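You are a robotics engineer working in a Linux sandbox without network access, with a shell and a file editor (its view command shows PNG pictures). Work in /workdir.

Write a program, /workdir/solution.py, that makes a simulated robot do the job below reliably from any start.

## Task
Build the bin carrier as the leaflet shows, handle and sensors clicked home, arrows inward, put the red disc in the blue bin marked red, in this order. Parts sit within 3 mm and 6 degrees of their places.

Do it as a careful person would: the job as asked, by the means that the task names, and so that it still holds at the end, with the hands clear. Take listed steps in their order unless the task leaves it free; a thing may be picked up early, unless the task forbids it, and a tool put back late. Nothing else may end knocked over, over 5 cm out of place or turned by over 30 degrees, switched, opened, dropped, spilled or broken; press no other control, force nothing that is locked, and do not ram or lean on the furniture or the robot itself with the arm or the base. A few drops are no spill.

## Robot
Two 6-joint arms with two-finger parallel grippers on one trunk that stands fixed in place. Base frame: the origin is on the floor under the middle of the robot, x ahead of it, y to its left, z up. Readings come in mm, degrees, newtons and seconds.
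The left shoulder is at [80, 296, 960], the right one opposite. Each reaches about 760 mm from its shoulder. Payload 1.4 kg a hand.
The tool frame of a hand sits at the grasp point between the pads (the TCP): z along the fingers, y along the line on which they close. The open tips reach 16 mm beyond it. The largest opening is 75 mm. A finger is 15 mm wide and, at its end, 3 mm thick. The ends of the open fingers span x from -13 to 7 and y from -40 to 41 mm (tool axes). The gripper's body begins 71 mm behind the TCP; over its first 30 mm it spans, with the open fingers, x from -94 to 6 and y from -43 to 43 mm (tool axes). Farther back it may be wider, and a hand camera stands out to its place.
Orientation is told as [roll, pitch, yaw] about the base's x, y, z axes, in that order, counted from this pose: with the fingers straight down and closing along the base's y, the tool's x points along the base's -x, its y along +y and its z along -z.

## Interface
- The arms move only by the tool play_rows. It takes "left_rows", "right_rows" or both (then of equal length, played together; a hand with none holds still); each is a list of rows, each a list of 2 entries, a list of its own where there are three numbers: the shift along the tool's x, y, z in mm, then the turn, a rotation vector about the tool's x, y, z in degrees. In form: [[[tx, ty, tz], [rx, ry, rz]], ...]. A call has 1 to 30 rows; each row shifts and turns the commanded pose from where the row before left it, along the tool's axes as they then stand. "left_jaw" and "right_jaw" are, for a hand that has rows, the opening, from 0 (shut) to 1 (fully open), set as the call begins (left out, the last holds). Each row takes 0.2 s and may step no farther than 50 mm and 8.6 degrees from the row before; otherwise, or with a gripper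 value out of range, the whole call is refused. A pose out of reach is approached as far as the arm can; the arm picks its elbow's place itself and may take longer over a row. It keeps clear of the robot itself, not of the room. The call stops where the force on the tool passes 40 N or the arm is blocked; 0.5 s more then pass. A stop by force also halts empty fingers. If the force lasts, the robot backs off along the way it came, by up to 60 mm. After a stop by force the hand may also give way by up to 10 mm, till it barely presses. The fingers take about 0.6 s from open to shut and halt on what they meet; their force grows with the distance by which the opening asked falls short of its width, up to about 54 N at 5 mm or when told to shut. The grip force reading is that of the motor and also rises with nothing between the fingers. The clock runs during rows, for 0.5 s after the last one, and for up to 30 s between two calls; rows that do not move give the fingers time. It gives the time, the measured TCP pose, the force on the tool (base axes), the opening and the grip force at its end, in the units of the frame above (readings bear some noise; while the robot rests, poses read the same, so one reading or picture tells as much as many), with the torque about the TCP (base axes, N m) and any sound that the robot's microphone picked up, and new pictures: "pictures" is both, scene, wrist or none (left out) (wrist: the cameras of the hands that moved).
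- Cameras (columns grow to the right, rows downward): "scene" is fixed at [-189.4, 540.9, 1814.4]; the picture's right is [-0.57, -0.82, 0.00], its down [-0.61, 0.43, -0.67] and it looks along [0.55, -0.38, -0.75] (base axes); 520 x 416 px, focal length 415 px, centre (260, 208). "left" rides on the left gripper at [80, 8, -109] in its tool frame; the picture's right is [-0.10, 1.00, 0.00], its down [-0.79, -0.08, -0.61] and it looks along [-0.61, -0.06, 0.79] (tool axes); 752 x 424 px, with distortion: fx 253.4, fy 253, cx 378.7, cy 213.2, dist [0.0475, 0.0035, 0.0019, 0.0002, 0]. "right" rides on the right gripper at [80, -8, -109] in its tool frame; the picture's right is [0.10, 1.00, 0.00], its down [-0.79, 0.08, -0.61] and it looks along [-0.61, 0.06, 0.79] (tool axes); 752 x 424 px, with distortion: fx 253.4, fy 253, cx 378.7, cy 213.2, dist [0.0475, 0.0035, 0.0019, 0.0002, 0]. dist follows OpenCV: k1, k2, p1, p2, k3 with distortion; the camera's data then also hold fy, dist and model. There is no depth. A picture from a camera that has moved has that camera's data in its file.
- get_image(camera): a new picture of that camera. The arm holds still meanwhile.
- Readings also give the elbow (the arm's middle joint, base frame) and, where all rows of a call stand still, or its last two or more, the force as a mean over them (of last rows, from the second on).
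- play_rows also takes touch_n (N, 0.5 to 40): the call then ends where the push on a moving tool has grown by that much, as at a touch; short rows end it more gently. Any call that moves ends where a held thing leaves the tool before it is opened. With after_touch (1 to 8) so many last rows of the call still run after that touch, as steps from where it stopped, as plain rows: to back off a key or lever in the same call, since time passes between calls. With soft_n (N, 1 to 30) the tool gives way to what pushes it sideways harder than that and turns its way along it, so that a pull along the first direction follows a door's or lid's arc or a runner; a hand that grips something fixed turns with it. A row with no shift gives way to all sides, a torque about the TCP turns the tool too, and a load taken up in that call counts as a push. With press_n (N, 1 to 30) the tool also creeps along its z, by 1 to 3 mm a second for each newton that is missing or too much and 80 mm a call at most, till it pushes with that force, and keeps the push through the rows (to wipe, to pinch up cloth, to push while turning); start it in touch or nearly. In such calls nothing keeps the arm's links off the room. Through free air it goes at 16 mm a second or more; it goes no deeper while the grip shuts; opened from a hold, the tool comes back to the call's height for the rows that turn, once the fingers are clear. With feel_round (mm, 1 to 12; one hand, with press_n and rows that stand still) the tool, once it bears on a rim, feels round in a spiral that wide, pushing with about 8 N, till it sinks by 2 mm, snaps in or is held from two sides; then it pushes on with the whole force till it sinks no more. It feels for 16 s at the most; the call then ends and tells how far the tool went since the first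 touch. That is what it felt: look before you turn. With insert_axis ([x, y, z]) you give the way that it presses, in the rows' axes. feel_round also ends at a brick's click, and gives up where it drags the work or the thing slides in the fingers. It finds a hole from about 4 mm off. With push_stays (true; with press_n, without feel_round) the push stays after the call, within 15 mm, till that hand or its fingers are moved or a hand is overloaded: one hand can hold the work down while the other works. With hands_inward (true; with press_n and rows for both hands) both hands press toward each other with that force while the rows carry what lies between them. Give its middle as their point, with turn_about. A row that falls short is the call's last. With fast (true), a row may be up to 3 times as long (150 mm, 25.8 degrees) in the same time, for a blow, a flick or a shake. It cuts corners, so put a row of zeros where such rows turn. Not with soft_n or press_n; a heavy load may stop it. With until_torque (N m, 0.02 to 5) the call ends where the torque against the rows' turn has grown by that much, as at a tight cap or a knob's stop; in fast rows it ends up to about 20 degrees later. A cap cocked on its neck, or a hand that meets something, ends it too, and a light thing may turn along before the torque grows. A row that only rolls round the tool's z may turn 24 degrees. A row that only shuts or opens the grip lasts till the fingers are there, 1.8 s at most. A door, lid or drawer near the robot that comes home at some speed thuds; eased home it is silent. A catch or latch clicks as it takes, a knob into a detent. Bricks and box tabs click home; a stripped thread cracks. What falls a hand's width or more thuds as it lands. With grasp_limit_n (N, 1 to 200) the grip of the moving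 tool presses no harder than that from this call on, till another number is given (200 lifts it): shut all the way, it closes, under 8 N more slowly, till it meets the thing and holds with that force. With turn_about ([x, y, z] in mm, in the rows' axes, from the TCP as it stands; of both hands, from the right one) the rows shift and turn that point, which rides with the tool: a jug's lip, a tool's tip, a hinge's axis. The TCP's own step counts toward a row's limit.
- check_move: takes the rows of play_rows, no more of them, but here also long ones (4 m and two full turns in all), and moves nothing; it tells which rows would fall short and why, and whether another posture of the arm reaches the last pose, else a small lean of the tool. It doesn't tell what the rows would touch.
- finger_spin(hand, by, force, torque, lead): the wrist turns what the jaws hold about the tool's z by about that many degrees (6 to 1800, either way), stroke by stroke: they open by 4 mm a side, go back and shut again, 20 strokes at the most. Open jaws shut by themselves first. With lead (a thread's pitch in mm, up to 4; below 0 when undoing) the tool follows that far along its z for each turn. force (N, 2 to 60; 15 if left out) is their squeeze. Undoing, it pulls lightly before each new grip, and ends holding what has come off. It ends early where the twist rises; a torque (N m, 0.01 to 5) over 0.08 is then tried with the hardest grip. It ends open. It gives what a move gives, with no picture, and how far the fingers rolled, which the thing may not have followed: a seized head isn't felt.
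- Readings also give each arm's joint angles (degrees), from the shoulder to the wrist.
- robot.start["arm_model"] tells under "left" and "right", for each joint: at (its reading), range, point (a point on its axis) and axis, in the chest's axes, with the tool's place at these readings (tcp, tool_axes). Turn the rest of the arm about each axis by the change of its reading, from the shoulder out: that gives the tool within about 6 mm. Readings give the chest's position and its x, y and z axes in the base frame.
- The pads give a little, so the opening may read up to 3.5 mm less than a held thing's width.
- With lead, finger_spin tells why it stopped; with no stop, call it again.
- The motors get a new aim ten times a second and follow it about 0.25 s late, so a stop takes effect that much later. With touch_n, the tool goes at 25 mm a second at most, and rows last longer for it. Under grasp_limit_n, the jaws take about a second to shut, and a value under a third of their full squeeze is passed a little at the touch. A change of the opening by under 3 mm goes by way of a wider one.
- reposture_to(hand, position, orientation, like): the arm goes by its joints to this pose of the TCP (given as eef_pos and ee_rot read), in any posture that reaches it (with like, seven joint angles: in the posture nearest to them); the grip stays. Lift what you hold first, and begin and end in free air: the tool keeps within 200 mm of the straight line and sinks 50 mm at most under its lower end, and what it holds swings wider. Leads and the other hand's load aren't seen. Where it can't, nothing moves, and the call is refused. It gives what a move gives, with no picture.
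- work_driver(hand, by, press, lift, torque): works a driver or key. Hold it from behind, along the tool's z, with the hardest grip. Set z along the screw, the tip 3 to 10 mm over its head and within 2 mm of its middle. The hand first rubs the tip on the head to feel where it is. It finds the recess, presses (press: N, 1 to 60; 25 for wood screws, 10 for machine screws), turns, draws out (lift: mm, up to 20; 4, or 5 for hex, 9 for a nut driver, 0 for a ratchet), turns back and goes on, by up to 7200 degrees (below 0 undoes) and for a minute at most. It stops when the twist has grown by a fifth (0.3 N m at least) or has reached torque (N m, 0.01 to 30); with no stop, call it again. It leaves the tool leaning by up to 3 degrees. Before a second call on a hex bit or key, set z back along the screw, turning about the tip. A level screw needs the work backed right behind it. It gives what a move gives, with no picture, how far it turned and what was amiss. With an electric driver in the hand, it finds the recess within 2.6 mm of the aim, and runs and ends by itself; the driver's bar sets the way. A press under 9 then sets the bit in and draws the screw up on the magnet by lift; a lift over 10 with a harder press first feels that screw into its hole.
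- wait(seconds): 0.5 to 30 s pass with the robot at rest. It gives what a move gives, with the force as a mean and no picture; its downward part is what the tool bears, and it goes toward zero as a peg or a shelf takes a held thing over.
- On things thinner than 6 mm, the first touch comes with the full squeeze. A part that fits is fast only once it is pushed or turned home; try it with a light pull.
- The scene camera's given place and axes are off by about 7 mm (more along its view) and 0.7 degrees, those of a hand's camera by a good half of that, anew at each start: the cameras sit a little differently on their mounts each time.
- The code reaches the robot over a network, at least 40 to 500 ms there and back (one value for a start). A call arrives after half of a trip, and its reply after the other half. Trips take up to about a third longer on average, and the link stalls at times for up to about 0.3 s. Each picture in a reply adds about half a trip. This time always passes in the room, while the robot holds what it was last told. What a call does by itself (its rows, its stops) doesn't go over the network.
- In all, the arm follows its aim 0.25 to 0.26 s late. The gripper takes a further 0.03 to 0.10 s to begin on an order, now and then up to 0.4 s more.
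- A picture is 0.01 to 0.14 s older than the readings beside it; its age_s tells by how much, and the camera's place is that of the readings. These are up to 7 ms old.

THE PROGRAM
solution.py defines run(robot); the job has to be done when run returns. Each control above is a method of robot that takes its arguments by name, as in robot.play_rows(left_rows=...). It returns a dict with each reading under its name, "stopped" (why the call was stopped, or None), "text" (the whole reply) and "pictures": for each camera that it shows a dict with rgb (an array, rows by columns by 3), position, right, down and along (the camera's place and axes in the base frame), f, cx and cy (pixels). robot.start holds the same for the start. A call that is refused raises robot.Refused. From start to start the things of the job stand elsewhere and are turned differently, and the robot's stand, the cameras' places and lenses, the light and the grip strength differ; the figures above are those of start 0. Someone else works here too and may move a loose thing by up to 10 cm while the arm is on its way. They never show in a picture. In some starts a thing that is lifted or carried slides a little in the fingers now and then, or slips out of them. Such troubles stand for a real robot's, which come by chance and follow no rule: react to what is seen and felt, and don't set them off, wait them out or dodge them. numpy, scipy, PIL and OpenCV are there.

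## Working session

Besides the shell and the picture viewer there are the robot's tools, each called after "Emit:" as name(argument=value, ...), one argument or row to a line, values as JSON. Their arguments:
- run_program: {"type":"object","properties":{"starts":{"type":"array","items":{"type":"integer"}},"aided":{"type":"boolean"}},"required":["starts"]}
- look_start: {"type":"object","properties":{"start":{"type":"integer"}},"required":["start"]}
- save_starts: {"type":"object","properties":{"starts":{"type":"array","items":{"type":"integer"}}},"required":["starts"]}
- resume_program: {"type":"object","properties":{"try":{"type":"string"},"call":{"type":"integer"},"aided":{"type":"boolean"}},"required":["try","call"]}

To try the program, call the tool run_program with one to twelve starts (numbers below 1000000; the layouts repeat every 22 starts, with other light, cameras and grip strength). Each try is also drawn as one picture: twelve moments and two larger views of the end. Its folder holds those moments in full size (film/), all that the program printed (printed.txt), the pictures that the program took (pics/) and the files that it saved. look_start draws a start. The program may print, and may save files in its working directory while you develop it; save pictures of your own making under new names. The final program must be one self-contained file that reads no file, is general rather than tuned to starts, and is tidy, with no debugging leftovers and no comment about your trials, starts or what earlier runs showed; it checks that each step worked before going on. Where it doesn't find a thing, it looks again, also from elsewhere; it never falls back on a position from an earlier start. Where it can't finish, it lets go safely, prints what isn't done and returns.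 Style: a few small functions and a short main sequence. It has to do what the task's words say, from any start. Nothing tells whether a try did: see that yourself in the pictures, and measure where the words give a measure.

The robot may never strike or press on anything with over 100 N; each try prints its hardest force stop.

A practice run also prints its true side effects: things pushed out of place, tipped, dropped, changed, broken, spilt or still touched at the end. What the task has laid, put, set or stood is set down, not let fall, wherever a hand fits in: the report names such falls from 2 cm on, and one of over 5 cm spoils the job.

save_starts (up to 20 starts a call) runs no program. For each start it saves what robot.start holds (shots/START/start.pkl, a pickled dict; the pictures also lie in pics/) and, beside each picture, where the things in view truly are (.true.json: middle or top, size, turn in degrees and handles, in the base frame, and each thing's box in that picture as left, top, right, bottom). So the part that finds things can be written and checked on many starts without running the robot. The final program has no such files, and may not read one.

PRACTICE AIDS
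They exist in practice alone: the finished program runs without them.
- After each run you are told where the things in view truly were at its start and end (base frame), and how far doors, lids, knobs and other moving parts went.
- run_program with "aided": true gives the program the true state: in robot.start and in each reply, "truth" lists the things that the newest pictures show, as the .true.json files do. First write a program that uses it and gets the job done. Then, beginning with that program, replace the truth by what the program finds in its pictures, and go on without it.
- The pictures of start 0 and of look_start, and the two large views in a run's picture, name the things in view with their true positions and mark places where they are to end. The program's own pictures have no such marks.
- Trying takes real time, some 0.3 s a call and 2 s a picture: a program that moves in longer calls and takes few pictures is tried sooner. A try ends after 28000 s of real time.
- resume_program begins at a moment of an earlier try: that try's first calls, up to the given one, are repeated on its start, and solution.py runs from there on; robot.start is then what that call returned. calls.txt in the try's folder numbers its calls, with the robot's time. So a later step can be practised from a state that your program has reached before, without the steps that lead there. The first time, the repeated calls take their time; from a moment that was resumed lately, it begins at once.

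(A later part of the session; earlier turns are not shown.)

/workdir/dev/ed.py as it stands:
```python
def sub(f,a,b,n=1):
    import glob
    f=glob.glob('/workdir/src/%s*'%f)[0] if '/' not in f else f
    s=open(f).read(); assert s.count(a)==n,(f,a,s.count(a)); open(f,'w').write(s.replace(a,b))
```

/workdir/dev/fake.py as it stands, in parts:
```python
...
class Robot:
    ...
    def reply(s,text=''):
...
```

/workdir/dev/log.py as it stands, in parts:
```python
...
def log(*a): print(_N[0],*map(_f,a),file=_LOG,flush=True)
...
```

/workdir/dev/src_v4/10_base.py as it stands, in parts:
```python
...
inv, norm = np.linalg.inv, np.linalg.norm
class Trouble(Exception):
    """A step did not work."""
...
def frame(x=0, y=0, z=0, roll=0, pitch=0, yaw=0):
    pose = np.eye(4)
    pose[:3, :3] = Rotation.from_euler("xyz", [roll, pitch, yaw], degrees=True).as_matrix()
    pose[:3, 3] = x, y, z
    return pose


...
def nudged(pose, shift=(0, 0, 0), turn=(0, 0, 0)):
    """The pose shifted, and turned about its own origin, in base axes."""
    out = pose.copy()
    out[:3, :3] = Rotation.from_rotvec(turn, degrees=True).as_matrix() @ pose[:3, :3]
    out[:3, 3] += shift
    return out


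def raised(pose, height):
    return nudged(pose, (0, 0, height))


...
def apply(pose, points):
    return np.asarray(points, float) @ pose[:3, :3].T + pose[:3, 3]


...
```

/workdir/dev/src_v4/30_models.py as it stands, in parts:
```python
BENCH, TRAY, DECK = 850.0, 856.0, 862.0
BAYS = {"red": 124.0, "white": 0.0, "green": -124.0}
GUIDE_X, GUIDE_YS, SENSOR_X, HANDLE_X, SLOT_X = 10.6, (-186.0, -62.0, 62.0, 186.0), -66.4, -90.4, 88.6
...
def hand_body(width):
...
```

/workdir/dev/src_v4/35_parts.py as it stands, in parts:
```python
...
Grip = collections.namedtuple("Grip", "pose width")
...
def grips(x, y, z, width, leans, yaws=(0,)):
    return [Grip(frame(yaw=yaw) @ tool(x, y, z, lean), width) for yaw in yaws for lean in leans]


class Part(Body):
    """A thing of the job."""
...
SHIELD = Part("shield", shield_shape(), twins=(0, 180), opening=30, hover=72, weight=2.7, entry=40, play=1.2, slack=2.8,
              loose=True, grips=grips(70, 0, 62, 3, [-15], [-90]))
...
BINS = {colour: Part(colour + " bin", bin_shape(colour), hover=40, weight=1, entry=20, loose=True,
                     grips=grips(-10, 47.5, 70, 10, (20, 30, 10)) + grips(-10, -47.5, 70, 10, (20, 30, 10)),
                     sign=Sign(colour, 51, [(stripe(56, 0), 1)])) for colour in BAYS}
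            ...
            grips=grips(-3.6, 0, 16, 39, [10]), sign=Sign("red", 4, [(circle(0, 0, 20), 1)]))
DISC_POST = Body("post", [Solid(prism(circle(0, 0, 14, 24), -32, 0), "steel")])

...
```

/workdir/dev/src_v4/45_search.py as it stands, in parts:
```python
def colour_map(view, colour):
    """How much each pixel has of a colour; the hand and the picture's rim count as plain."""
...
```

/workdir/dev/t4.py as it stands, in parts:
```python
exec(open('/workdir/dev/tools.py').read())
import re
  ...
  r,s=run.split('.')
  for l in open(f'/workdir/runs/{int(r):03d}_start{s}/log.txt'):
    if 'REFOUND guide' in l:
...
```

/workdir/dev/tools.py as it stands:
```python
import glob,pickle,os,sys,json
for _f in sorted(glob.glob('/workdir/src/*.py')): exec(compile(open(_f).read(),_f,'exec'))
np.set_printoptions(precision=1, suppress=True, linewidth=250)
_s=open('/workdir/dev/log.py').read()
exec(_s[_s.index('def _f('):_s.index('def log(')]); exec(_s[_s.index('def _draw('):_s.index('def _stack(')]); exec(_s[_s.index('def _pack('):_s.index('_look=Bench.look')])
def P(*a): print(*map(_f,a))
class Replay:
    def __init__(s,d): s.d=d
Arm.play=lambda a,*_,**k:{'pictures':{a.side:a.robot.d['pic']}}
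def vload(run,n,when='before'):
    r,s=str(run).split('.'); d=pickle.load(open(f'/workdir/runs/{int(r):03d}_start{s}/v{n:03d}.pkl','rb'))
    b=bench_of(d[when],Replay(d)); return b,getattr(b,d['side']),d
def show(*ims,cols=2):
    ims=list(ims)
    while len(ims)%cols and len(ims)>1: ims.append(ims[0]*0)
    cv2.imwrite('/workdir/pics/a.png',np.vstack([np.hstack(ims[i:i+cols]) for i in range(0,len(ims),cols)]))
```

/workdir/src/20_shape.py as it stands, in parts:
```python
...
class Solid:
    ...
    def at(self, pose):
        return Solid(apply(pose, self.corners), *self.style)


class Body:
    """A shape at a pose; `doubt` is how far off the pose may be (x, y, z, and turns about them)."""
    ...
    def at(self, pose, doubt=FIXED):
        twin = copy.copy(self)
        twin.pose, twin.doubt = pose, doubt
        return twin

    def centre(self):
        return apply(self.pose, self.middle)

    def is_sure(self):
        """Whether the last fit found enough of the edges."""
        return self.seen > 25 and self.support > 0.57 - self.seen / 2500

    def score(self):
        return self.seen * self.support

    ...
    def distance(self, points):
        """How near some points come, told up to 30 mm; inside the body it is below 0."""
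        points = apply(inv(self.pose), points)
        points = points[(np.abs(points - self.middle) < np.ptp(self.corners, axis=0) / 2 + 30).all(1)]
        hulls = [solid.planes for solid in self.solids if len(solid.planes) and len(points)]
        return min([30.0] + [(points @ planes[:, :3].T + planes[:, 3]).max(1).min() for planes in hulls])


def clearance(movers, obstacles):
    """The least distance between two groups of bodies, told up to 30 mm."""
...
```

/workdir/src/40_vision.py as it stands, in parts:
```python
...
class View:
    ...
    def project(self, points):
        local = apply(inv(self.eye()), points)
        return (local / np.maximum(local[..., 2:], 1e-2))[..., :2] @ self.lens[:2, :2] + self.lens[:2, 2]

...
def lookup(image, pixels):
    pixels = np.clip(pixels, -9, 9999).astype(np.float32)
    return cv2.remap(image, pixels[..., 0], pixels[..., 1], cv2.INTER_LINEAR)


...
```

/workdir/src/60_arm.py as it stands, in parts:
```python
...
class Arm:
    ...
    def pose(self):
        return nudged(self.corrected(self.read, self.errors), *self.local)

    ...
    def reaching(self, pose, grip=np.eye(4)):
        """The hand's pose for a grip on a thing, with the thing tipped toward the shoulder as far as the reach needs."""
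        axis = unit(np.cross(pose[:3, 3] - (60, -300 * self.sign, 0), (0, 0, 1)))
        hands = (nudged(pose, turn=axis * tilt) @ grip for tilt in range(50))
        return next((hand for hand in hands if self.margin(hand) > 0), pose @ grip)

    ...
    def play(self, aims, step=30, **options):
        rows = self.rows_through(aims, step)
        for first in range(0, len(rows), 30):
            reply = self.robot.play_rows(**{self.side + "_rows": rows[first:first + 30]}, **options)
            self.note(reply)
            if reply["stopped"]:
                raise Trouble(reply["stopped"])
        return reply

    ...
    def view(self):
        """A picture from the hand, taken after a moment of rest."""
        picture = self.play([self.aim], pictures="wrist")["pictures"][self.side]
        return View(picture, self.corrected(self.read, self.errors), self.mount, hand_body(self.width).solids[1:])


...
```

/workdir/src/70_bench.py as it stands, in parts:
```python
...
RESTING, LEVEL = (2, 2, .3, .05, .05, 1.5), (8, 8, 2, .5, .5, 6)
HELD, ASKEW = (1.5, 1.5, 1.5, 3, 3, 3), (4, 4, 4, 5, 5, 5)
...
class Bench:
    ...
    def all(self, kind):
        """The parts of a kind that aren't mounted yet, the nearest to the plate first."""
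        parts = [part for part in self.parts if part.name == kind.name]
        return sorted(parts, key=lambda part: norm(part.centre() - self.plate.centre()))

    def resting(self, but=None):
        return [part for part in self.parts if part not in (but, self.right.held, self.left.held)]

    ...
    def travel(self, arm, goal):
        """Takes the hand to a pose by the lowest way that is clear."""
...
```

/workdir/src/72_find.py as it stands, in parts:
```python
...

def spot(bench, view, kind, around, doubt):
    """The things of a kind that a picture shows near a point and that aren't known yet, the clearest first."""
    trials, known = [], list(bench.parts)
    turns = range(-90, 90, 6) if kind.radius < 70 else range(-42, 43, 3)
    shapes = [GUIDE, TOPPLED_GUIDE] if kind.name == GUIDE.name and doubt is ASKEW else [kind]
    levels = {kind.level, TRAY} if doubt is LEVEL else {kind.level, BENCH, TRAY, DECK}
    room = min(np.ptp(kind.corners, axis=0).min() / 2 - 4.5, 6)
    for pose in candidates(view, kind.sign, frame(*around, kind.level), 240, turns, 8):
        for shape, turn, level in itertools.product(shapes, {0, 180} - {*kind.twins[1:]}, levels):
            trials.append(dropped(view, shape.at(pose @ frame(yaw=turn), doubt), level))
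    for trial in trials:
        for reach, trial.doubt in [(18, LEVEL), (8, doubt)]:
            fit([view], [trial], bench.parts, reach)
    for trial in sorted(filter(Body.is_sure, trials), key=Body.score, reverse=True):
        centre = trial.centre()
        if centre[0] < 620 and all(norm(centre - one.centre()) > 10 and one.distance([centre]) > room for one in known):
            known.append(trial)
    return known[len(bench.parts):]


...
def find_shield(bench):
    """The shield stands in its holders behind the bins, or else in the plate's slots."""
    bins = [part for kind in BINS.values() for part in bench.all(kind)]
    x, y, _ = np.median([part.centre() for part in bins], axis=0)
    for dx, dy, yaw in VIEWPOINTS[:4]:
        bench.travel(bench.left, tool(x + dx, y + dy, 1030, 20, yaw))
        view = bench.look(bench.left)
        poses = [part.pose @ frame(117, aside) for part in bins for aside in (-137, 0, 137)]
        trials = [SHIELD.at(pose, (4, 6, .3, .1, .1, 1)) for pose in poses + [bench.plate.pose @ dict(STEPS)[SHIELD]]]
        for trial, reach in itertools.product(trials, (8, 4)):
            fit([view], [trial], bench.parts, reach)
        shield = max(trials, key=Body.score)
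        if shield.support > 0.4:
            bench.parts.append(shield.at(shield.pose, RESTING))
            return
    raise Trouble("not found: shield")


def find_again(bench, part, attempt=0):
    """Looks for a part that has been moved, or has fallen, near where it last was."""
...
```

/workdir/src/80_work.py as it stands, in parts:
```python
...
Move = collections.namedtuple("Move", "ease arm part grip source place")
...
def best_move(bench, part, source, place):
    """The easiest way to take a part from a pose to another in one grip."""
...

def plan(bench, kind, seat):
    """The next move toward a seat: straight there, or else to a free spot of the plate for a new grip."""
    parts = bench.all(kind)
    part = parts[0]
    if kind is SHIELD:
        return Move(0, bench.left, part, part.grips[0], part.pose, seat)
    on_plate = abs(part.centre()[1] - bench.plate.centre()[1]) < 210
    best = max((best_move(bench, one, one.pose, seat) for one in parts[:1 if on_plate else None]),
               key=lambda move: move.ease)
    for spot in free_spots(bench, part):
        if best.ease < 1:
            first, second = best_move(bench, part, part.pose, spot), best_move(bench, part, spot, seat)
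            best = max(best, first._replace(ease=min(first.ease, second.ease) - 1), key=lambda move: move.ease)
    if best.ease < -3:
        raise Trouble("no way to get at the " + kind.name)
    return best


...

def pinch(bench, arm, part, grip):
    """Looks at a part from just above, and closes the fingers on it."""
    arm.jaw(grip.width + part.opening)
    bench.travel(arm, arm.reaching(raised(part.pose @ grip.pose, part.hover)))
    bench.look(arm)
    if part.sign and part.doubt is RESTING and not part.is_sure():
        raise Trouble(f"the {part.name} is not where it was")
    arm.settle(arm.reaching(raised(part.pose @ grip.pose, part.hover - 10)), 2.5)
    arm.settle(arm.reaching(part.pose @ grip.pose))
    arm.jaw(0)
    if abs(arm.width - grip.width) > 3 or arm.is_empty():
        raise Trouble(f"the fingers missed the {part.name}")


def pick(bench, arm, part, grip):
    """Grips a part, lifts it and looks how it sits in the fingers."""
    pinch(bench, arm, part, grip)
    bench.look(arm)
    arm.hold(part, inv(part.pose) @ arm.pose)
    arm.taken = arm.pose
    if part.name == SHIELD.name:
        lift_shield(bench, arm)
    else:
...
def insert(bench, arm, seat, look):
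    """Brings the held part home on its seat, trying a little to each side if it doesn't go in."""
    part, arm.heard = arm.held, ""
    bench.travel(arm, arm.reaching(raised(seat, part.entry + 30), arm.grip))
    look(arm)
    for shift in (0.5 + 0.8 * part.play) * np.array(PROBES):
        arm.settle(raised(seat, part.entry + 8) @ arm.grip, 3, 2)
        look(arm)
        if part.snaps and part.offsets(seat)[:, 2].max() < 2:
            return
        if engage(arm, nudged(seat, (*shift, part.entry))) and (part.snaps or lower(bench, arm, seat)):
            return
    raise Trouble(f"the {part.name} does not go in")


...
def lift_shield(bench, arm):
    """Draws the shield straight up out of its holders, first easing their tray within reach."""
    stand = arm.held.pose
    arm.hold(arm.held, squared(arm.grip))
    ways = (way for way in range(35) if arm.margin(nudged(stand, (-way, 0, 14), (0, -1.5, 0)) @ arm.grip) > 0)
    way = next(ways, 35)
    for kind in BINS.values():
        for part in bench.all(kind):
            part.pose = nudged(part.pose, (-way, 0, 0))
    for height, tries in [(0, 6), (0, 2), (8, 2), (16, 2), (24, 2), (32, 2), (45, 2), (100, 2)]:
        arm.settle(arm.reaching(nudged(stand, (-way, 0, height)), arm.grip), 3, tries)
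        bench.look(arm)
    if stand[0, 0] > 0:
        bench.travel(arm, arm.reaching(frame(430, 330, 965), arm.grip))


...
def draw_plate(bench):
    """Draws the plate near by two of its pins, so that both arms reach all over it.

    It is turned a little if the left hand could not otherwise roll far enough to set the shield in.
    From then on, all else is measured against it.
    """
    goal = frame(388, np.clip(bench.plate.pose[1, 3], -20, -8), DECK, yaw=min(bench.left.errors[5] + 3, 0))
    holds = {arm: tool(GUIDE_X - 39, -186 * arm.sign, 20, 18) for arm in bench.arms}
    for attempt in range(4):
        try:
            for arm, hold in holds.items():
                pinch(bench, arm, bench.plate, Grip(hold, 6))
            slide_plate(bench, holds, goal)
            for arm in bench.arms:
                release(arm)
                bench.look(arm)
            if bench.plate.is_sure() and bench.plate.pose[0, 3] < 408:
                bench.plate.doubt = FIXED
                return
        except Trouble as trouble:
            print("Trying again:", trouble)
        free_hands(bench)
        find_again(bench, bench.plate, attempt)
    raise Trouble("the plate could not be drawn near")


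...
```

```bash
cd /workdir && cat > dev/e.py <<'EOF'
exec(open('/workdir/dev/ed.py').read())
# snap with a stop
sub('60','''            if reply["stopped"]:
                raise Trouble(reply["stopped"])
        return reply''','''            if reply["stopped"] and "heard: snap" not in reply["text"]:
                raise Trouble(reply["stopped"])
        return reply''')
# shield prior
sub('35','DISC_POST = Body(','DISC_POST = Part(')
sub('30','''BAYS = {''','''BIN_PITCH, BIN_TO_SHIELD = 137, 117
BAYS = {''')
sub('72','''    bins = [part for kind in BINS.values() for part in bench.all(kind)]
    x, y, _ = np.median([part.centre() for part in bins], axis=0)
''','''    x, y, _ = np.mean([part.centre() for part in bench.bins()], axis=0)
''')
sub('72','''        poses = [part.pose @ frame(117, aside) for part in bins for aside in (-137, 0, 137)]
''','''        poses = [part.pose @ frame(BIN_TO_SHIELD, BIN_PITCH * round((y - part.centre()[1]) / BIN_PITCH))
                 for part in bench.bins()]
''')
sub('72','if shield.support > 0.4:','if shield.score() > 22:')
sub('70','''    def resting(self''','''    def bins(self):
        return [part for kind in BINS.values() for part in self.all(kind)]

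    def resting(self''')
sub('80','''    for kind in BINS.values():
        for part in bench.all(kind):
            part.pose = nudged(part.pose, (-way, 0, 0))
''','''    for part in bench.bins():
        part.pose = nudged(part.pose, (-way, 0, 0))
''')
# high carry
sub('80','''    """Draws the shield straight up out of its holders, first easing their tray within reach."""''',
 '''    """Eases the shield's tray within reach, draws the shield out, and turns it round high over the bins."""''')
sub('80','''        bench.travel(arm, arm.reaching(frame(430, 330, 965), arm.grip))
''','''        for pose in (raised(arm.held.pose, 80), frame(440, 330, 1070), frame(420, 20, 1070, yaw=180)):
            bench.travel(arm, arm.reaching(pose, arm.grip))
''')
sub('80','part.entry + 30','part.entry + 40')
# colour
sub('72','''def spot(bench''','''def is_miscoloured(view, part):
    """Whether a sign that should be white shows another bin's colour."""
    colour, height, patches = part.sign
    pixel = view.project(apply(part.pose, [[(*patches[0][0].mean(0), height)]]))
    return colour == "white" and any(lookup(colour_map(view, other), pixel) > 0.1 for other in ("red", "green"))


def spot(bench''')
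sub('72','''        if centre[0] < 620 and all(norm(centre - one.centre()) > 10 and one.distance([centre]) > room for one in known):
''','''        is_new = all(norm(centre - one.centre()) > 10 and one.distance([centre]) > room for one in known)
        if is_new and centre[0] < 620 and not is_miscoloured(view, trial):
''')
# neighbours
sub('20','''    def score(self):''','''    def is_gone(self):
        """Whether the last fit missed most of the edges that should show."""
        return not self.is_sure() and self.missed > max(self.seen, 25)

    def score(self):''')
sub('80','''def pinch(bench, arm, part, grip):
    """Looks at a part from just above, and closes the fingers on it."""
''','''def approach(bench, arm, part, grip):
    """Opens the fingers just above a part, and looks whether it is still there."""
''')
sub('80','''        raise Trouble(f"the {part.name} is not where it was")
''','''        raise Trouble(f"the {part.name} is not where it was")


def check_neighbours(bench, arm):
    """A part beside the hand that has been moved may now be in the fingers' way."""
    for part in bench.resting():
        is_near = norm((part.centre() - arm.pose[:3, 3])[:2]) < part.radius + 70
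        if is_near and part.sign and part.doubt is RESTING and part.is_gone():
            part.doubt = ASKEW
            find_again(bench, part)
            raise Trouble(f"the {part.name} has been moved")


def pinch(arm, part, grip):
    """Goes down to a grip and closes the fingers."""
''')
sub('80','''    pinch(bench, arm, part, grip)
''','''    approach(bench, arm, part, grip)
    check_neighbours(bench, arm)
    pinch(arm, part, grip)
''')
sub('80','''                pinch(bench, arm, bench.plate, Grip(hold, 6))
''','''                approach(bench, arm, bench.plate, Grip(hold, 6))
                pinch(arm, bench.plate, Grip(hold, 6))
''')
sub('80','''        return Move(0, bench.left, part, part.grips[0], part.pose, seat)
''','''        return plan_shield(bench, part, seat)
''')
sub('80','''def plan(bench, kind, seat):''','''def plan_shield(bench, shield, seat):
    """The shield's move to its seat; a bin that stands in the fingers' way is first put back in its row."""
    grip = shield.grips[0]
    hand = hand_body(grip.width + shield.opening).at(shield.pose @ grip.pose)
    row = [shield.pose @ frame(-BIN_TO_SHIELD, BIN_PITCH * k) for k in (-1, 0, 1)]
    for part in bench.bins():
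        if clearance([hand], [part]) < 5:
            spot = max(row, key=lambda pose: clearance([part.at(pose)], bench.resting(but=part)))
            return best_move(bench, part, part.pose, spot)
    return Move(0, bench.left, shield, grip, shield.pose, seat)


def plan(bench, kind, seat):''')
EOF
python3 dev/e.py; cat > dev/y.py <<'EOF'
exec(open('/workdir/dev/tools.py').read())
for D in sorted(glob.glob('/workdir/runs/02[01]*')+glob.glob('/workdir/runs/018*')):
    run=D.split('/')[-1].replace('_start','.')
    n=int(next(l for l in open(D+'/log.txt') if 'PLAN' in l and 'shield' in l).split()[0]); b,arm,d=vload(run,n,'after')
    s=b.all(SHIELD)[0]; hand=hand_body(33).at(s.pose@s.grips[0].pose)
    m=plan(b,SHIELD,frame())
    n=int(next(l for l in open(D+'/log.txt') if 'FOUND shield' in l).split()[0]); b2,arm,d=vload(run,n,'after'); v=arm.view(); v.pose=arm.pose
    cm=[[float(lookup(colour_map(v,o),v.project(apply(p.pose,[[(56,0,51)]])))[0,0]) for o in ('red','green')] for p in b2.bins()]
    P(run,[clearance([hand],[p]) for p in b.bins()],m.part,m.ease,m.place if m.part is not s else '',np.round(np.array(cm)*100))
b,arm,d=vload('21.40',376,'after'); v=arm.view(); v.pose=arm.pose
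P([p.pose for p in spot(b,v,BINS['white'],(436,430),ASKEW)])
for n in range(416,431,2):
    b,arm,d=vload('21.40',n,'after'); v=arm.view(); v.pose=arm.pose
    P(n,arm.pose,[[p.pose,p.support] for p in spot(b,v,BINS['white'],(436,430),ASKEW)])
EOF
python3 dev/y.py
```

```text
018.10 [30.0 18.3 9.1] shield 0  [[105.0 0.0] [0.0 0.0] [0.0 54.0]]
018.11 [30.0 17.7 9.2] shield 0  [[116.0 0.0] [0.0 0.0] [0.0 56.0]]
018.15 [30.0 18.2 10.2] shield 0  [[110.0 0.0] [0.0 0.0] [0.0 59.0]]
018.16 [30.0 18.6 9.6] shield 0  [[115.0 0.0] [0.0 0.0] [0.0 50.0]]
018.17 [30.0 17.7 10.1] shield 0  [[117.0 0.0] [0.0 0.0] [0.0 59.0]]
018.18 [30.0 17.8 9.5] shield 0  [[108.0 0.0] [0.0 0.0] [0.0 55.0]]
018.19 [30.0 19.3 7.7] shield 0  [[119.0 0.0] [0.0 0.0] [0.0 58.0]]
018.8 [30.0 18.4 10.7] shield 0  [[100.0 0.0] [0.0 0.0] [0.0 54.0]]
020.18 [30.0 18.8 10.4] shield 0  [[106.0 0.0] [0.0 0.0] [0.0 54.0]]
020.19 [30.0 19.2 -4.9] green bin 3.0 <422.7 278.7 856.1 -0.1 -0.0 -4.8> [[120.0 0.0] [0.0 0.0] [0.0 54.0]]
020.3 [30.0 18.4 9.1] shield 0  [[115.0 0.0] [0.0 0.0] [0.0 51.0]]
020.8 [30.0 18.5 8.6] shield 0  [[100.0 0.0] [0.0 0.0] [0.0 54.0]]
021.19 [30.0 21.0 9.3] shield 0  [[119.0 0.0] [0.0 0.0] [0.0 57.0]]
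021.23 [30.0 20.2 9.4] shield 0  [[116.0 0.0] [0.0 0.0] [0.0 55.0]]
021.27 [30.0 19.5 9.3] shield 0  [[109.0 0.0] [0.0 0.0] [0.0 53.0]]
021.30 [30.0 19.1 10.4] shield 0  [[109.0 0.0] [0.0 0.0] [0.0 51.0]]
021.35 [30.0 19.0 11.7] shield 0  [[101.0 0.0] [0.0 0.0] [0.0 56.0]]
021.40 [30.0 20.1 11.9] shield 0  [[118.0 0.0] [0.0 0.0] [0.0 53.0]]
021.48 [30.0 18.7 11.6] shield 0  [[113.0 0.0] [0.0 0.0] [0.0 55.0]]
021.7 [30.0 18.3 10.6] shield 0  [[105.0 0.0] [0.0 0.0] [0.0 58.0]]
[]
416 <430.8 568.6 1027.6 3.9 -17.3 -0.9> []
418 <439.5 483.5 1026.6 0.2 -13.8 0.4> []
420 <440.0 646.6 1023.8 11.8 -23.2 -3.6> []
422 <380.2 567.3 1024.4 0.7 -12.2 0.1> [[<311.2 354.0 854.0 -5.3 -4.5 45.6> 0.8]]
424 <409.3 440.0 1023.5 -0.5 -12.1 24.8> []
426 <410.6 697.9 1032.5 20.7 -16.4 -30.7> []
428 <491.0 567.2 1027.0 7.9 -23.5 -2.7> []
430 <330.0 565.7 1028.2 0.4 -12.6 -0.2> []
```

```bash
cd /workdir && sed -i 's/if clearance(\[hand\], \[part\]) < 5:/if clearance([hand], [part]) < 3:/' src/80_work.py && python3 dev/moves.py 6 12 13 16 18 21 | cut -c1-330
```

```text
Traceback (most recent call last):
  File "/workdir/dev/moves.py", line 4, in <module>
    seen=[]; log=open(D+'/log.txt').read().split('\n'); out=[]; first=None
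                 ~~~~^^^^^^^^^^^^^^
FileNotFoundError: [Errno 2] No such file or directory: '/workdir/runs/006_start1/log.txt'
```

```bash
cd /workdir && python3 dev/moves.py 12 13 16 18 21 | cut -c1-260
```

```text
s/012_start0 59:carrier plate[386.  -6. 876.](-)
s/012_start1 66:carrier plate[407. -15. 876.](-) 192:splash shield[557. 416. 906.](154 right guide held) 192:carrier bin[434. 285. 895.](154 right guide held)
/012_start13 36:carrier bin[497. 302. 895.](-) 51:carrier plate[401. -17. 876.](-)
/012_start14 55:carrier plate[385. -14. 876.](-) 184:splash shield[539. 433. 907.](147 right guide held) 184:carrier bin[423. 429. 895.](147 right guide held) 184:carrier bin[427. 292. 895.](147 right guide held)
s/012_start6 57:carrier plate[404. -14. 876.](-)
s/012_start9 58:carrier plate[404.  -8. 876.](-) 470:carrier plate[438.  -7. 876.](386 right disc)
s/013_start1 68:carrier plate[406. -15. 876.](-) 143:bin guide[ 421. -325.  866.](140 right guide)
/013_start13 53:carrier plate[399. -17. 876.](-) 179:splash shield[544. 440. 907.](140 right guide held) 179:carrier bin[414. 563. 895.](140 right guide held) 179:carrier bin[429. 427. 895.](140 right guide held) 179:carrier bin[445. 291. 895.](140 right guide
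s/013_start2 62:carrier plate[394. -14. 876.](-) 186:splash shield[537. 438. 906.](150 right guide held) 186:carrier bin[410. 566. 895.](150 right guide held) 186:carrier bin[421. 429. 895.](150 right guide held) 186:carrier bin[433. 292. 895.](150 right guide
s/013_start6 62:carrier plate[401. -14. 876.](-) 188:splash shield[564. 415. 907.](150 right guide held) 188:carrier bin[449. 552. 895.](150 right guide held) 188:carrier bin[449. 415. 895.](150 right guide held) 188:carrier bin[450. 278. 895.](150 right guide
/016_start13 54:carrier plate[402. -17. 876.](-) 181:splash shield[536. 440. 907.](166 left shield held) 181:carrier bin[403. 560. 895.](166 left shield held) 181:carrier bin[422. 424. 895.](166 left shield held) 181:carrier bin[441. 289. 895.](166 left shield
s/016_start2 61:carrier plate[398. -15. 876.](-) 196:splash shield[537. 439. 906.](180 left shield held) 196:carrier bin[411. 565. 895.](180 left shield held) 196:carrier bin[422. 429. 895.](180 left shield held) 196:carrier bin[434. 292. 895.](180 left shield
s/016_start3 60:carrier plate[387. -12. 876.](-) 264:bin sensor[ 384. -469.  865.](261 right sensor) 269:bin sensor[ 409. -458.  865.](261 right sensor)
s/016_start4 66:carrier plate[391. -14. 876.](-) 196:splash shield[535. 441. 906.](180 left shield held) 196:carrier bin[408. 568. 895.](180 left shield held) 196:carrier bin[420. 431. 895.](180 left shield held) 196:carrier bin[432. 294. 895.](180 left shield
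s/016_start5 58:carrier plate[391. -19. 876.](-)
s/016_start7 69:carrier plate[405. -15. 876.](-)
/018_start10 63:carrier plate[396. -11. 876.](-) 113:bin guide[ 394. -293.  866.](109 right guide)
/018_start11 66:carrier plate[403. -16. 876.](-)
/018_start15 60:carrier plate[392. -19. 876.](-)
/018_start16 61:carrier plate[401. -12. 876.](-) 191:splash shield[550. 432. 906.](176 left shield held)
/018_start17 57:carrier plate[406.  -4. 876.](-)
/018_start18 63:carrier plate[395. -10. 876.](-) 398:bin sensor[ 380. -431.  865.](395 right sensor)
/018_start19 59:carrier plate[406. -17. 876.](-) 206:carrier bin[467. 554. 895.](173 left shield held) 206:carrier bin[458. 418. 895.](173 left shield held) 206:carrier bin[448. 282. 895.](173 left shield held) 206:bin kit tray[489. 416. 866.](173 left shield 
s/018_start8 59:carrier plate[408.  -5. 876.](-) 204:carrier bin[457. 291. 895.](175 left shield held)
/021_start19 59:carrier plate[408. -16. 876.](-) 242:bin sensor[ 438. -427.  865.](238 right sensor)
/021_start23 65:carrier plate[406. -14. 876.](-)
/021_start27 38:carrier bin[455. 305. 895.](-) 57:carrier plate[391. -18. 876.](-) 363:carrier bin[411. 574. 896.](187 left shield) 363:carrier bin[407. 440. 895.](187 left shield)
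/021_start30 52:carrier plate[407.  -6. 876.](-)
/021_start35 52:carrier plate[402. -16. 876.](-) 74:bin guide[ 415. -263.  866.](56 right guide) 149:bin guide[ 426. -357.  866.](146 right guide) 221:splash shield[537. 440. 907.](205 left shield held) 221:carrier bin[402. 558. 895.](205 left shield held) 221
/021_start40 66:carrier plate[393.  -9. 876.](-) 195:splash shield[554. 437. 906.](181 left shield held) 195:carrier bin[431. 568. 895.](181 left shield held) 207:carrier bin[437. 429. 895.](181 left shield held) 207:carrier bin[443. 292. 895.](181 left shield
/021_start48 68:carrier plate[390. -13. 876.](-) 208:splash shield[545. 440. 906.](193 left shield held) 208:carrier bin[421. 568. 895.](193 left shield held) 208:carrier bin[431. 432. 895.](193 left shield held) 208:carrier bin[440. 295. 895.](193 left shield
s/021_start7 84:carrier plate[403. -14. 876.](-)
```

```bash
cd /workdir && ls && wc -l src/* && cat dev/mk.sh && cat dev/S.sh && cat dev/log.py
```

```text
__pycache__
dev
pics
runs
shots
show.py
solution.py
src
start0
   80 src/10_base.py
  116 src/20_shape.py
   75 src/30_models.py
   69 src/35_parts.py
  139 src/40_vision.py
   43 src/45_search.py
   39 src/50_kin.py
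  131 src/60_arm.py
  104 src/70_bench.py
  140 src/72_find.py
  353 src/80_work.py
 1289 total
#!/bin/bash
# usage: mk.sh [dev files...]  -> solution.py = src/* + dev files
cd /workdir; cat src/*.py "$@" > solution.py; python3 -m py_compile solution.py
#!/bin/bash
# summary of a run batch
for d in /workdir/runs/$(printf %03d $1)_start${2:-*}; do echo "== $(basename $d)"; python3 - $d <<'PY'
import sys,re
out=[];last=0
for l in open(sys.argv[1]+'/log.txt'):
    n=int(l.split()[0]) if l[0].isdigit() else last
    l=l.replace('-0.0','0').replace('.0 ',' ').strip()
    if '## HOME' in l:
        m=re.search(r'HOME (\w+) (\w+).*?(\[.*?\]).*> (\S+)',l); out.append('%s%s+%d%s%s'%('' if m[1]=='True' else 'NOT ',m[2][:3],n-last,m[3],m[4][1:4])); last=n
    elif '## CAL' in l: out.append(' '.join(l.split()[2:5]))
    elif '## PRINT' in l or '## REFOUND' in l or ('!!' in l and "['heard: snap']" not in l): out.append('\n   '+l[:130]+'\n  ')
print('  ',' '.join(out).replace('\n   \n','\n'))
PY
done

import pickle, time, sys, traceback
np.set_printoptions(precision=1, suppress=True, linewidth=250)
_LOG=open('log.txt','w'); _N=[0]; _B=[None]; _GOAL=[None]
def _f(a):
    if isinstance(a,np.ndarray) and a.shape==(4,4):
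        R=a[:3,:3] if a[2,2]>-.2 else a[:3,:3]@np.diag([-1,1,-1])
        return '<'+' '.join('%.1f'%v for v in np.r_[a[:3,3],Rotation.from_matrix(R).as_euler('xyz',degrees=True)])+'>'
    if isinstance(a,np.ndarray) and a.ndim==0: return _f(float(a))
    if isinstance(a,(list,tuple,np.ndarray)): return '['+' '.join(map(_f,a))+']'
    if isinstance(a,(float,np.floating)): return '%.1f'%a
    if isinstance(a,Body): return a.name
    if isinstance(a,Arm): return a.side
    return str(a)
def log(*a): print(_N[0],*map(_f,a),file=_LOG,flush=True)
def _draw(view,bodies):
    im=(255*(np.clip(view.rgb,0,255)/255)**0.75).astype(np.uint8)
    for b in bodies:
        spot,n,c=visible_edges(view,b,list(bodies))
        if not len(spot): continue
        px=view.project(apply(b.pose,spot)); off,cl=seek_edges(view,px,n,c,2)
        for p,o,k in zip(px,off,cl):
            cv2.circle(im,tuple(np.round(p*16).astype(int)),4,(0,255,0) if abs(o)<1.2 and k>.25 else (255,0,255),-1,cv2.LINE_AA,4)
    return im[::-1,::-1,::-1]
def _stack():
    f=sys._getframe(2); n=[]
    while f and f.f_code.co_name!='run':
        if f.f_code.co_name[0] not in '_<' and f.f_code.co_name not in ('play',): n.append(f.f_code.co_name)
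        f=f.f_back
    return '.'.join(n[2::-1])
def _off(arm):
    if arm.held and _GOAL[0] is not None: return ['off',np.concatenate(gap(_GOAL[0],arm.held.pose))]
    return []
class Spy:
    def __init__(s,robot): s.r=robot; s.start=robot.start; s.Refused=robot.Refused; s.truth=None; s.last=robot.start
    def __getattr__(s,name):
        def call(**k):
            _N[0]+=1
            r=getattr(s.r,name)(**k)
            if k.get('pictures')=='wrist': s.pic=next(iter(r['pictures'].values())); s.truth=r.get('truth')
            odd=[t for t in r['text'].split('\n') if not t.startswith(('time_s','left','right','chest','stops so')) and t.strip()] if name!='get_image' else []
            if odd or r.get('stopped'): log('!!',r.get('stopped'),str(odd)[:400])
            if 'time_s' in r: s.last=r
            return r
        return call
_note=Arm.note
def _spynote(self,reply):
    _note(self,reply)
    if _B[0] and 'view' not in _stack(): log('   ',_stack(),self.side[0],self.pose,'w',self.width,'F',reply[self.side+'_ft_force'],*_off(self))
Arm.note=_spynote
_init=Bench.__init__
def _spyinit(self,robot): _init(self,Spy(robot)); _B[0]=self
Bench.__init__=_spyinit
def _pack(p): return dict(name=p.name,pose=p.pose,own={k:v for k,v in vars(p).items() if k in ('doubt','level','free','home')},extra=[(s.corners,s.style) for s in p.solids[len(PLATE.solids):]] if p.name=='plate' else [])
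def _unpack(d):
    K={k.name:k for k in [PLATE,GUIDE,SENSOR,HANDLE,DISC,DISC_POST,SHIELD,*BINS.values()]}
    p=K[d['name']].at(d['pose']); vars(p).update(d['own']); p.doubt=RESTING if p.doubt==RESTING else p.doubt
    if d['extra']: p.shape(p.solids+[Solid(c,*s) for c,s in d['extra']])
    return p
def state_of(b): return dict(arms=[{k:v for k,v in vars(a).items() if k!='robot'}|dict(held=b.parts.index(a.held) if a.held else None) for a in b.arms],parts=[_pack(p) for p in b.parts],n=_N[0],goal=_GOAL[0],own={k:v for k,v in vars(b).items() if k not in ('robot','parts','plate','arms','left','right')})
def bench_of(st,robot):
    b=Bench.__new__(Bench); b.robot=robot; b.parts=[_unpack(d) for d in st['parts']]; vars(b).update(st['own'])
    b.plate=next((p for p in b.parts if p.name=='plate'),None); arms=[]
    for d in st['arms']:
        a=Arm.__new__(Arm); a.__dict__.update(d); a.robot=robot
        a.held=None if d['held'] is None else b.parts[d['held']]; arms.append(a)
    b.arms=b.right,b.left=tuple(arms)
    return b
_look=Bench.look
def _spylook(self,arm,*a,**k):
    before=state_of(self)
    try: v=_look(self,arm,*a,**k)
    finally: pickle.dump(dict(pic=self.robot.pic,before=before,after=state_of(self),truth=self.robot.truth,side=arm.side),open('v%03d.pkl'%_N[0],'wb'))
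    log('  look',arm.side[0],'local',arm.local.ravel(),' '.join('%s:%.2f/%d'%(p.name[:2] if 'bin' not in p.name else p.name[0].upper(),p.support,p.seen) for p in self.parts if p.seen>8),*_off(arm),*(['grip',arm.grip] if arm.held else []))
    cv2.imwrite('v%03d.jpg'%_N[0],_draw(v,self.parts),[1,88])
    return v
Bench.look=_spylook
def _wrap(name,after):
    f=globals()[name]
    def _w(*a,**k):
        r=f(*a,**k); after(r,*a); return r
    globals()[name]=_w
def _planned(r,*a): _GOAL[0]=r.place; log('## PLAN t=%.0f cpu=%.0f'%(_B[0].robot.last.get('time_s',0),time.process_time()),*r)
_wrap('plan',_planned)
_wrap('watch_shield',lambda r,b,arm:log('## WATCH',arm.grip,*_off(arm)))
_wrap('find_shield',lambda r,b,*a:[log('## FOUND',p.name,p.pose,'%.2f'%p.support) for p in b.parts if _N[0]<60])
def _homed(r,b,k,s):
    p=k; s=inv(b.plate.pose)@s; d=inv(b.plate.pose)@p.pose
    if norm(d[:3,3]-s[:3,3])<50: log('## HOME',r,p.name,d[:3,3]-s[:3,3],d,'%.2f/%d'%(p.support,p.seen))
_wrap('is_home',_homed)
_wrap('find_again',lambda r,b,*a:log('## REFOUND',b.parts[-1],b.parts[-1].pose,'%.2f/%d'%(b.parts[-1].support,b.parts[-1].seen)))
_wrap('least_squares',lambda r,*a:log('## CAL',r.cost,len(r.fun),r.x))
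_print=print
def print(*a,**k):
    _print(*a,**k)
    if 'file' not in k: log('## PRINT',*a)
def resumed(robot):
    import base64
    st=pickle.loads(base64.b64decode(STATE)); _N[0]=st['n']; _GOAL[0]=st['goal']; _B[0]=bench_of(st,Spy(robot)); return _B[0]
```

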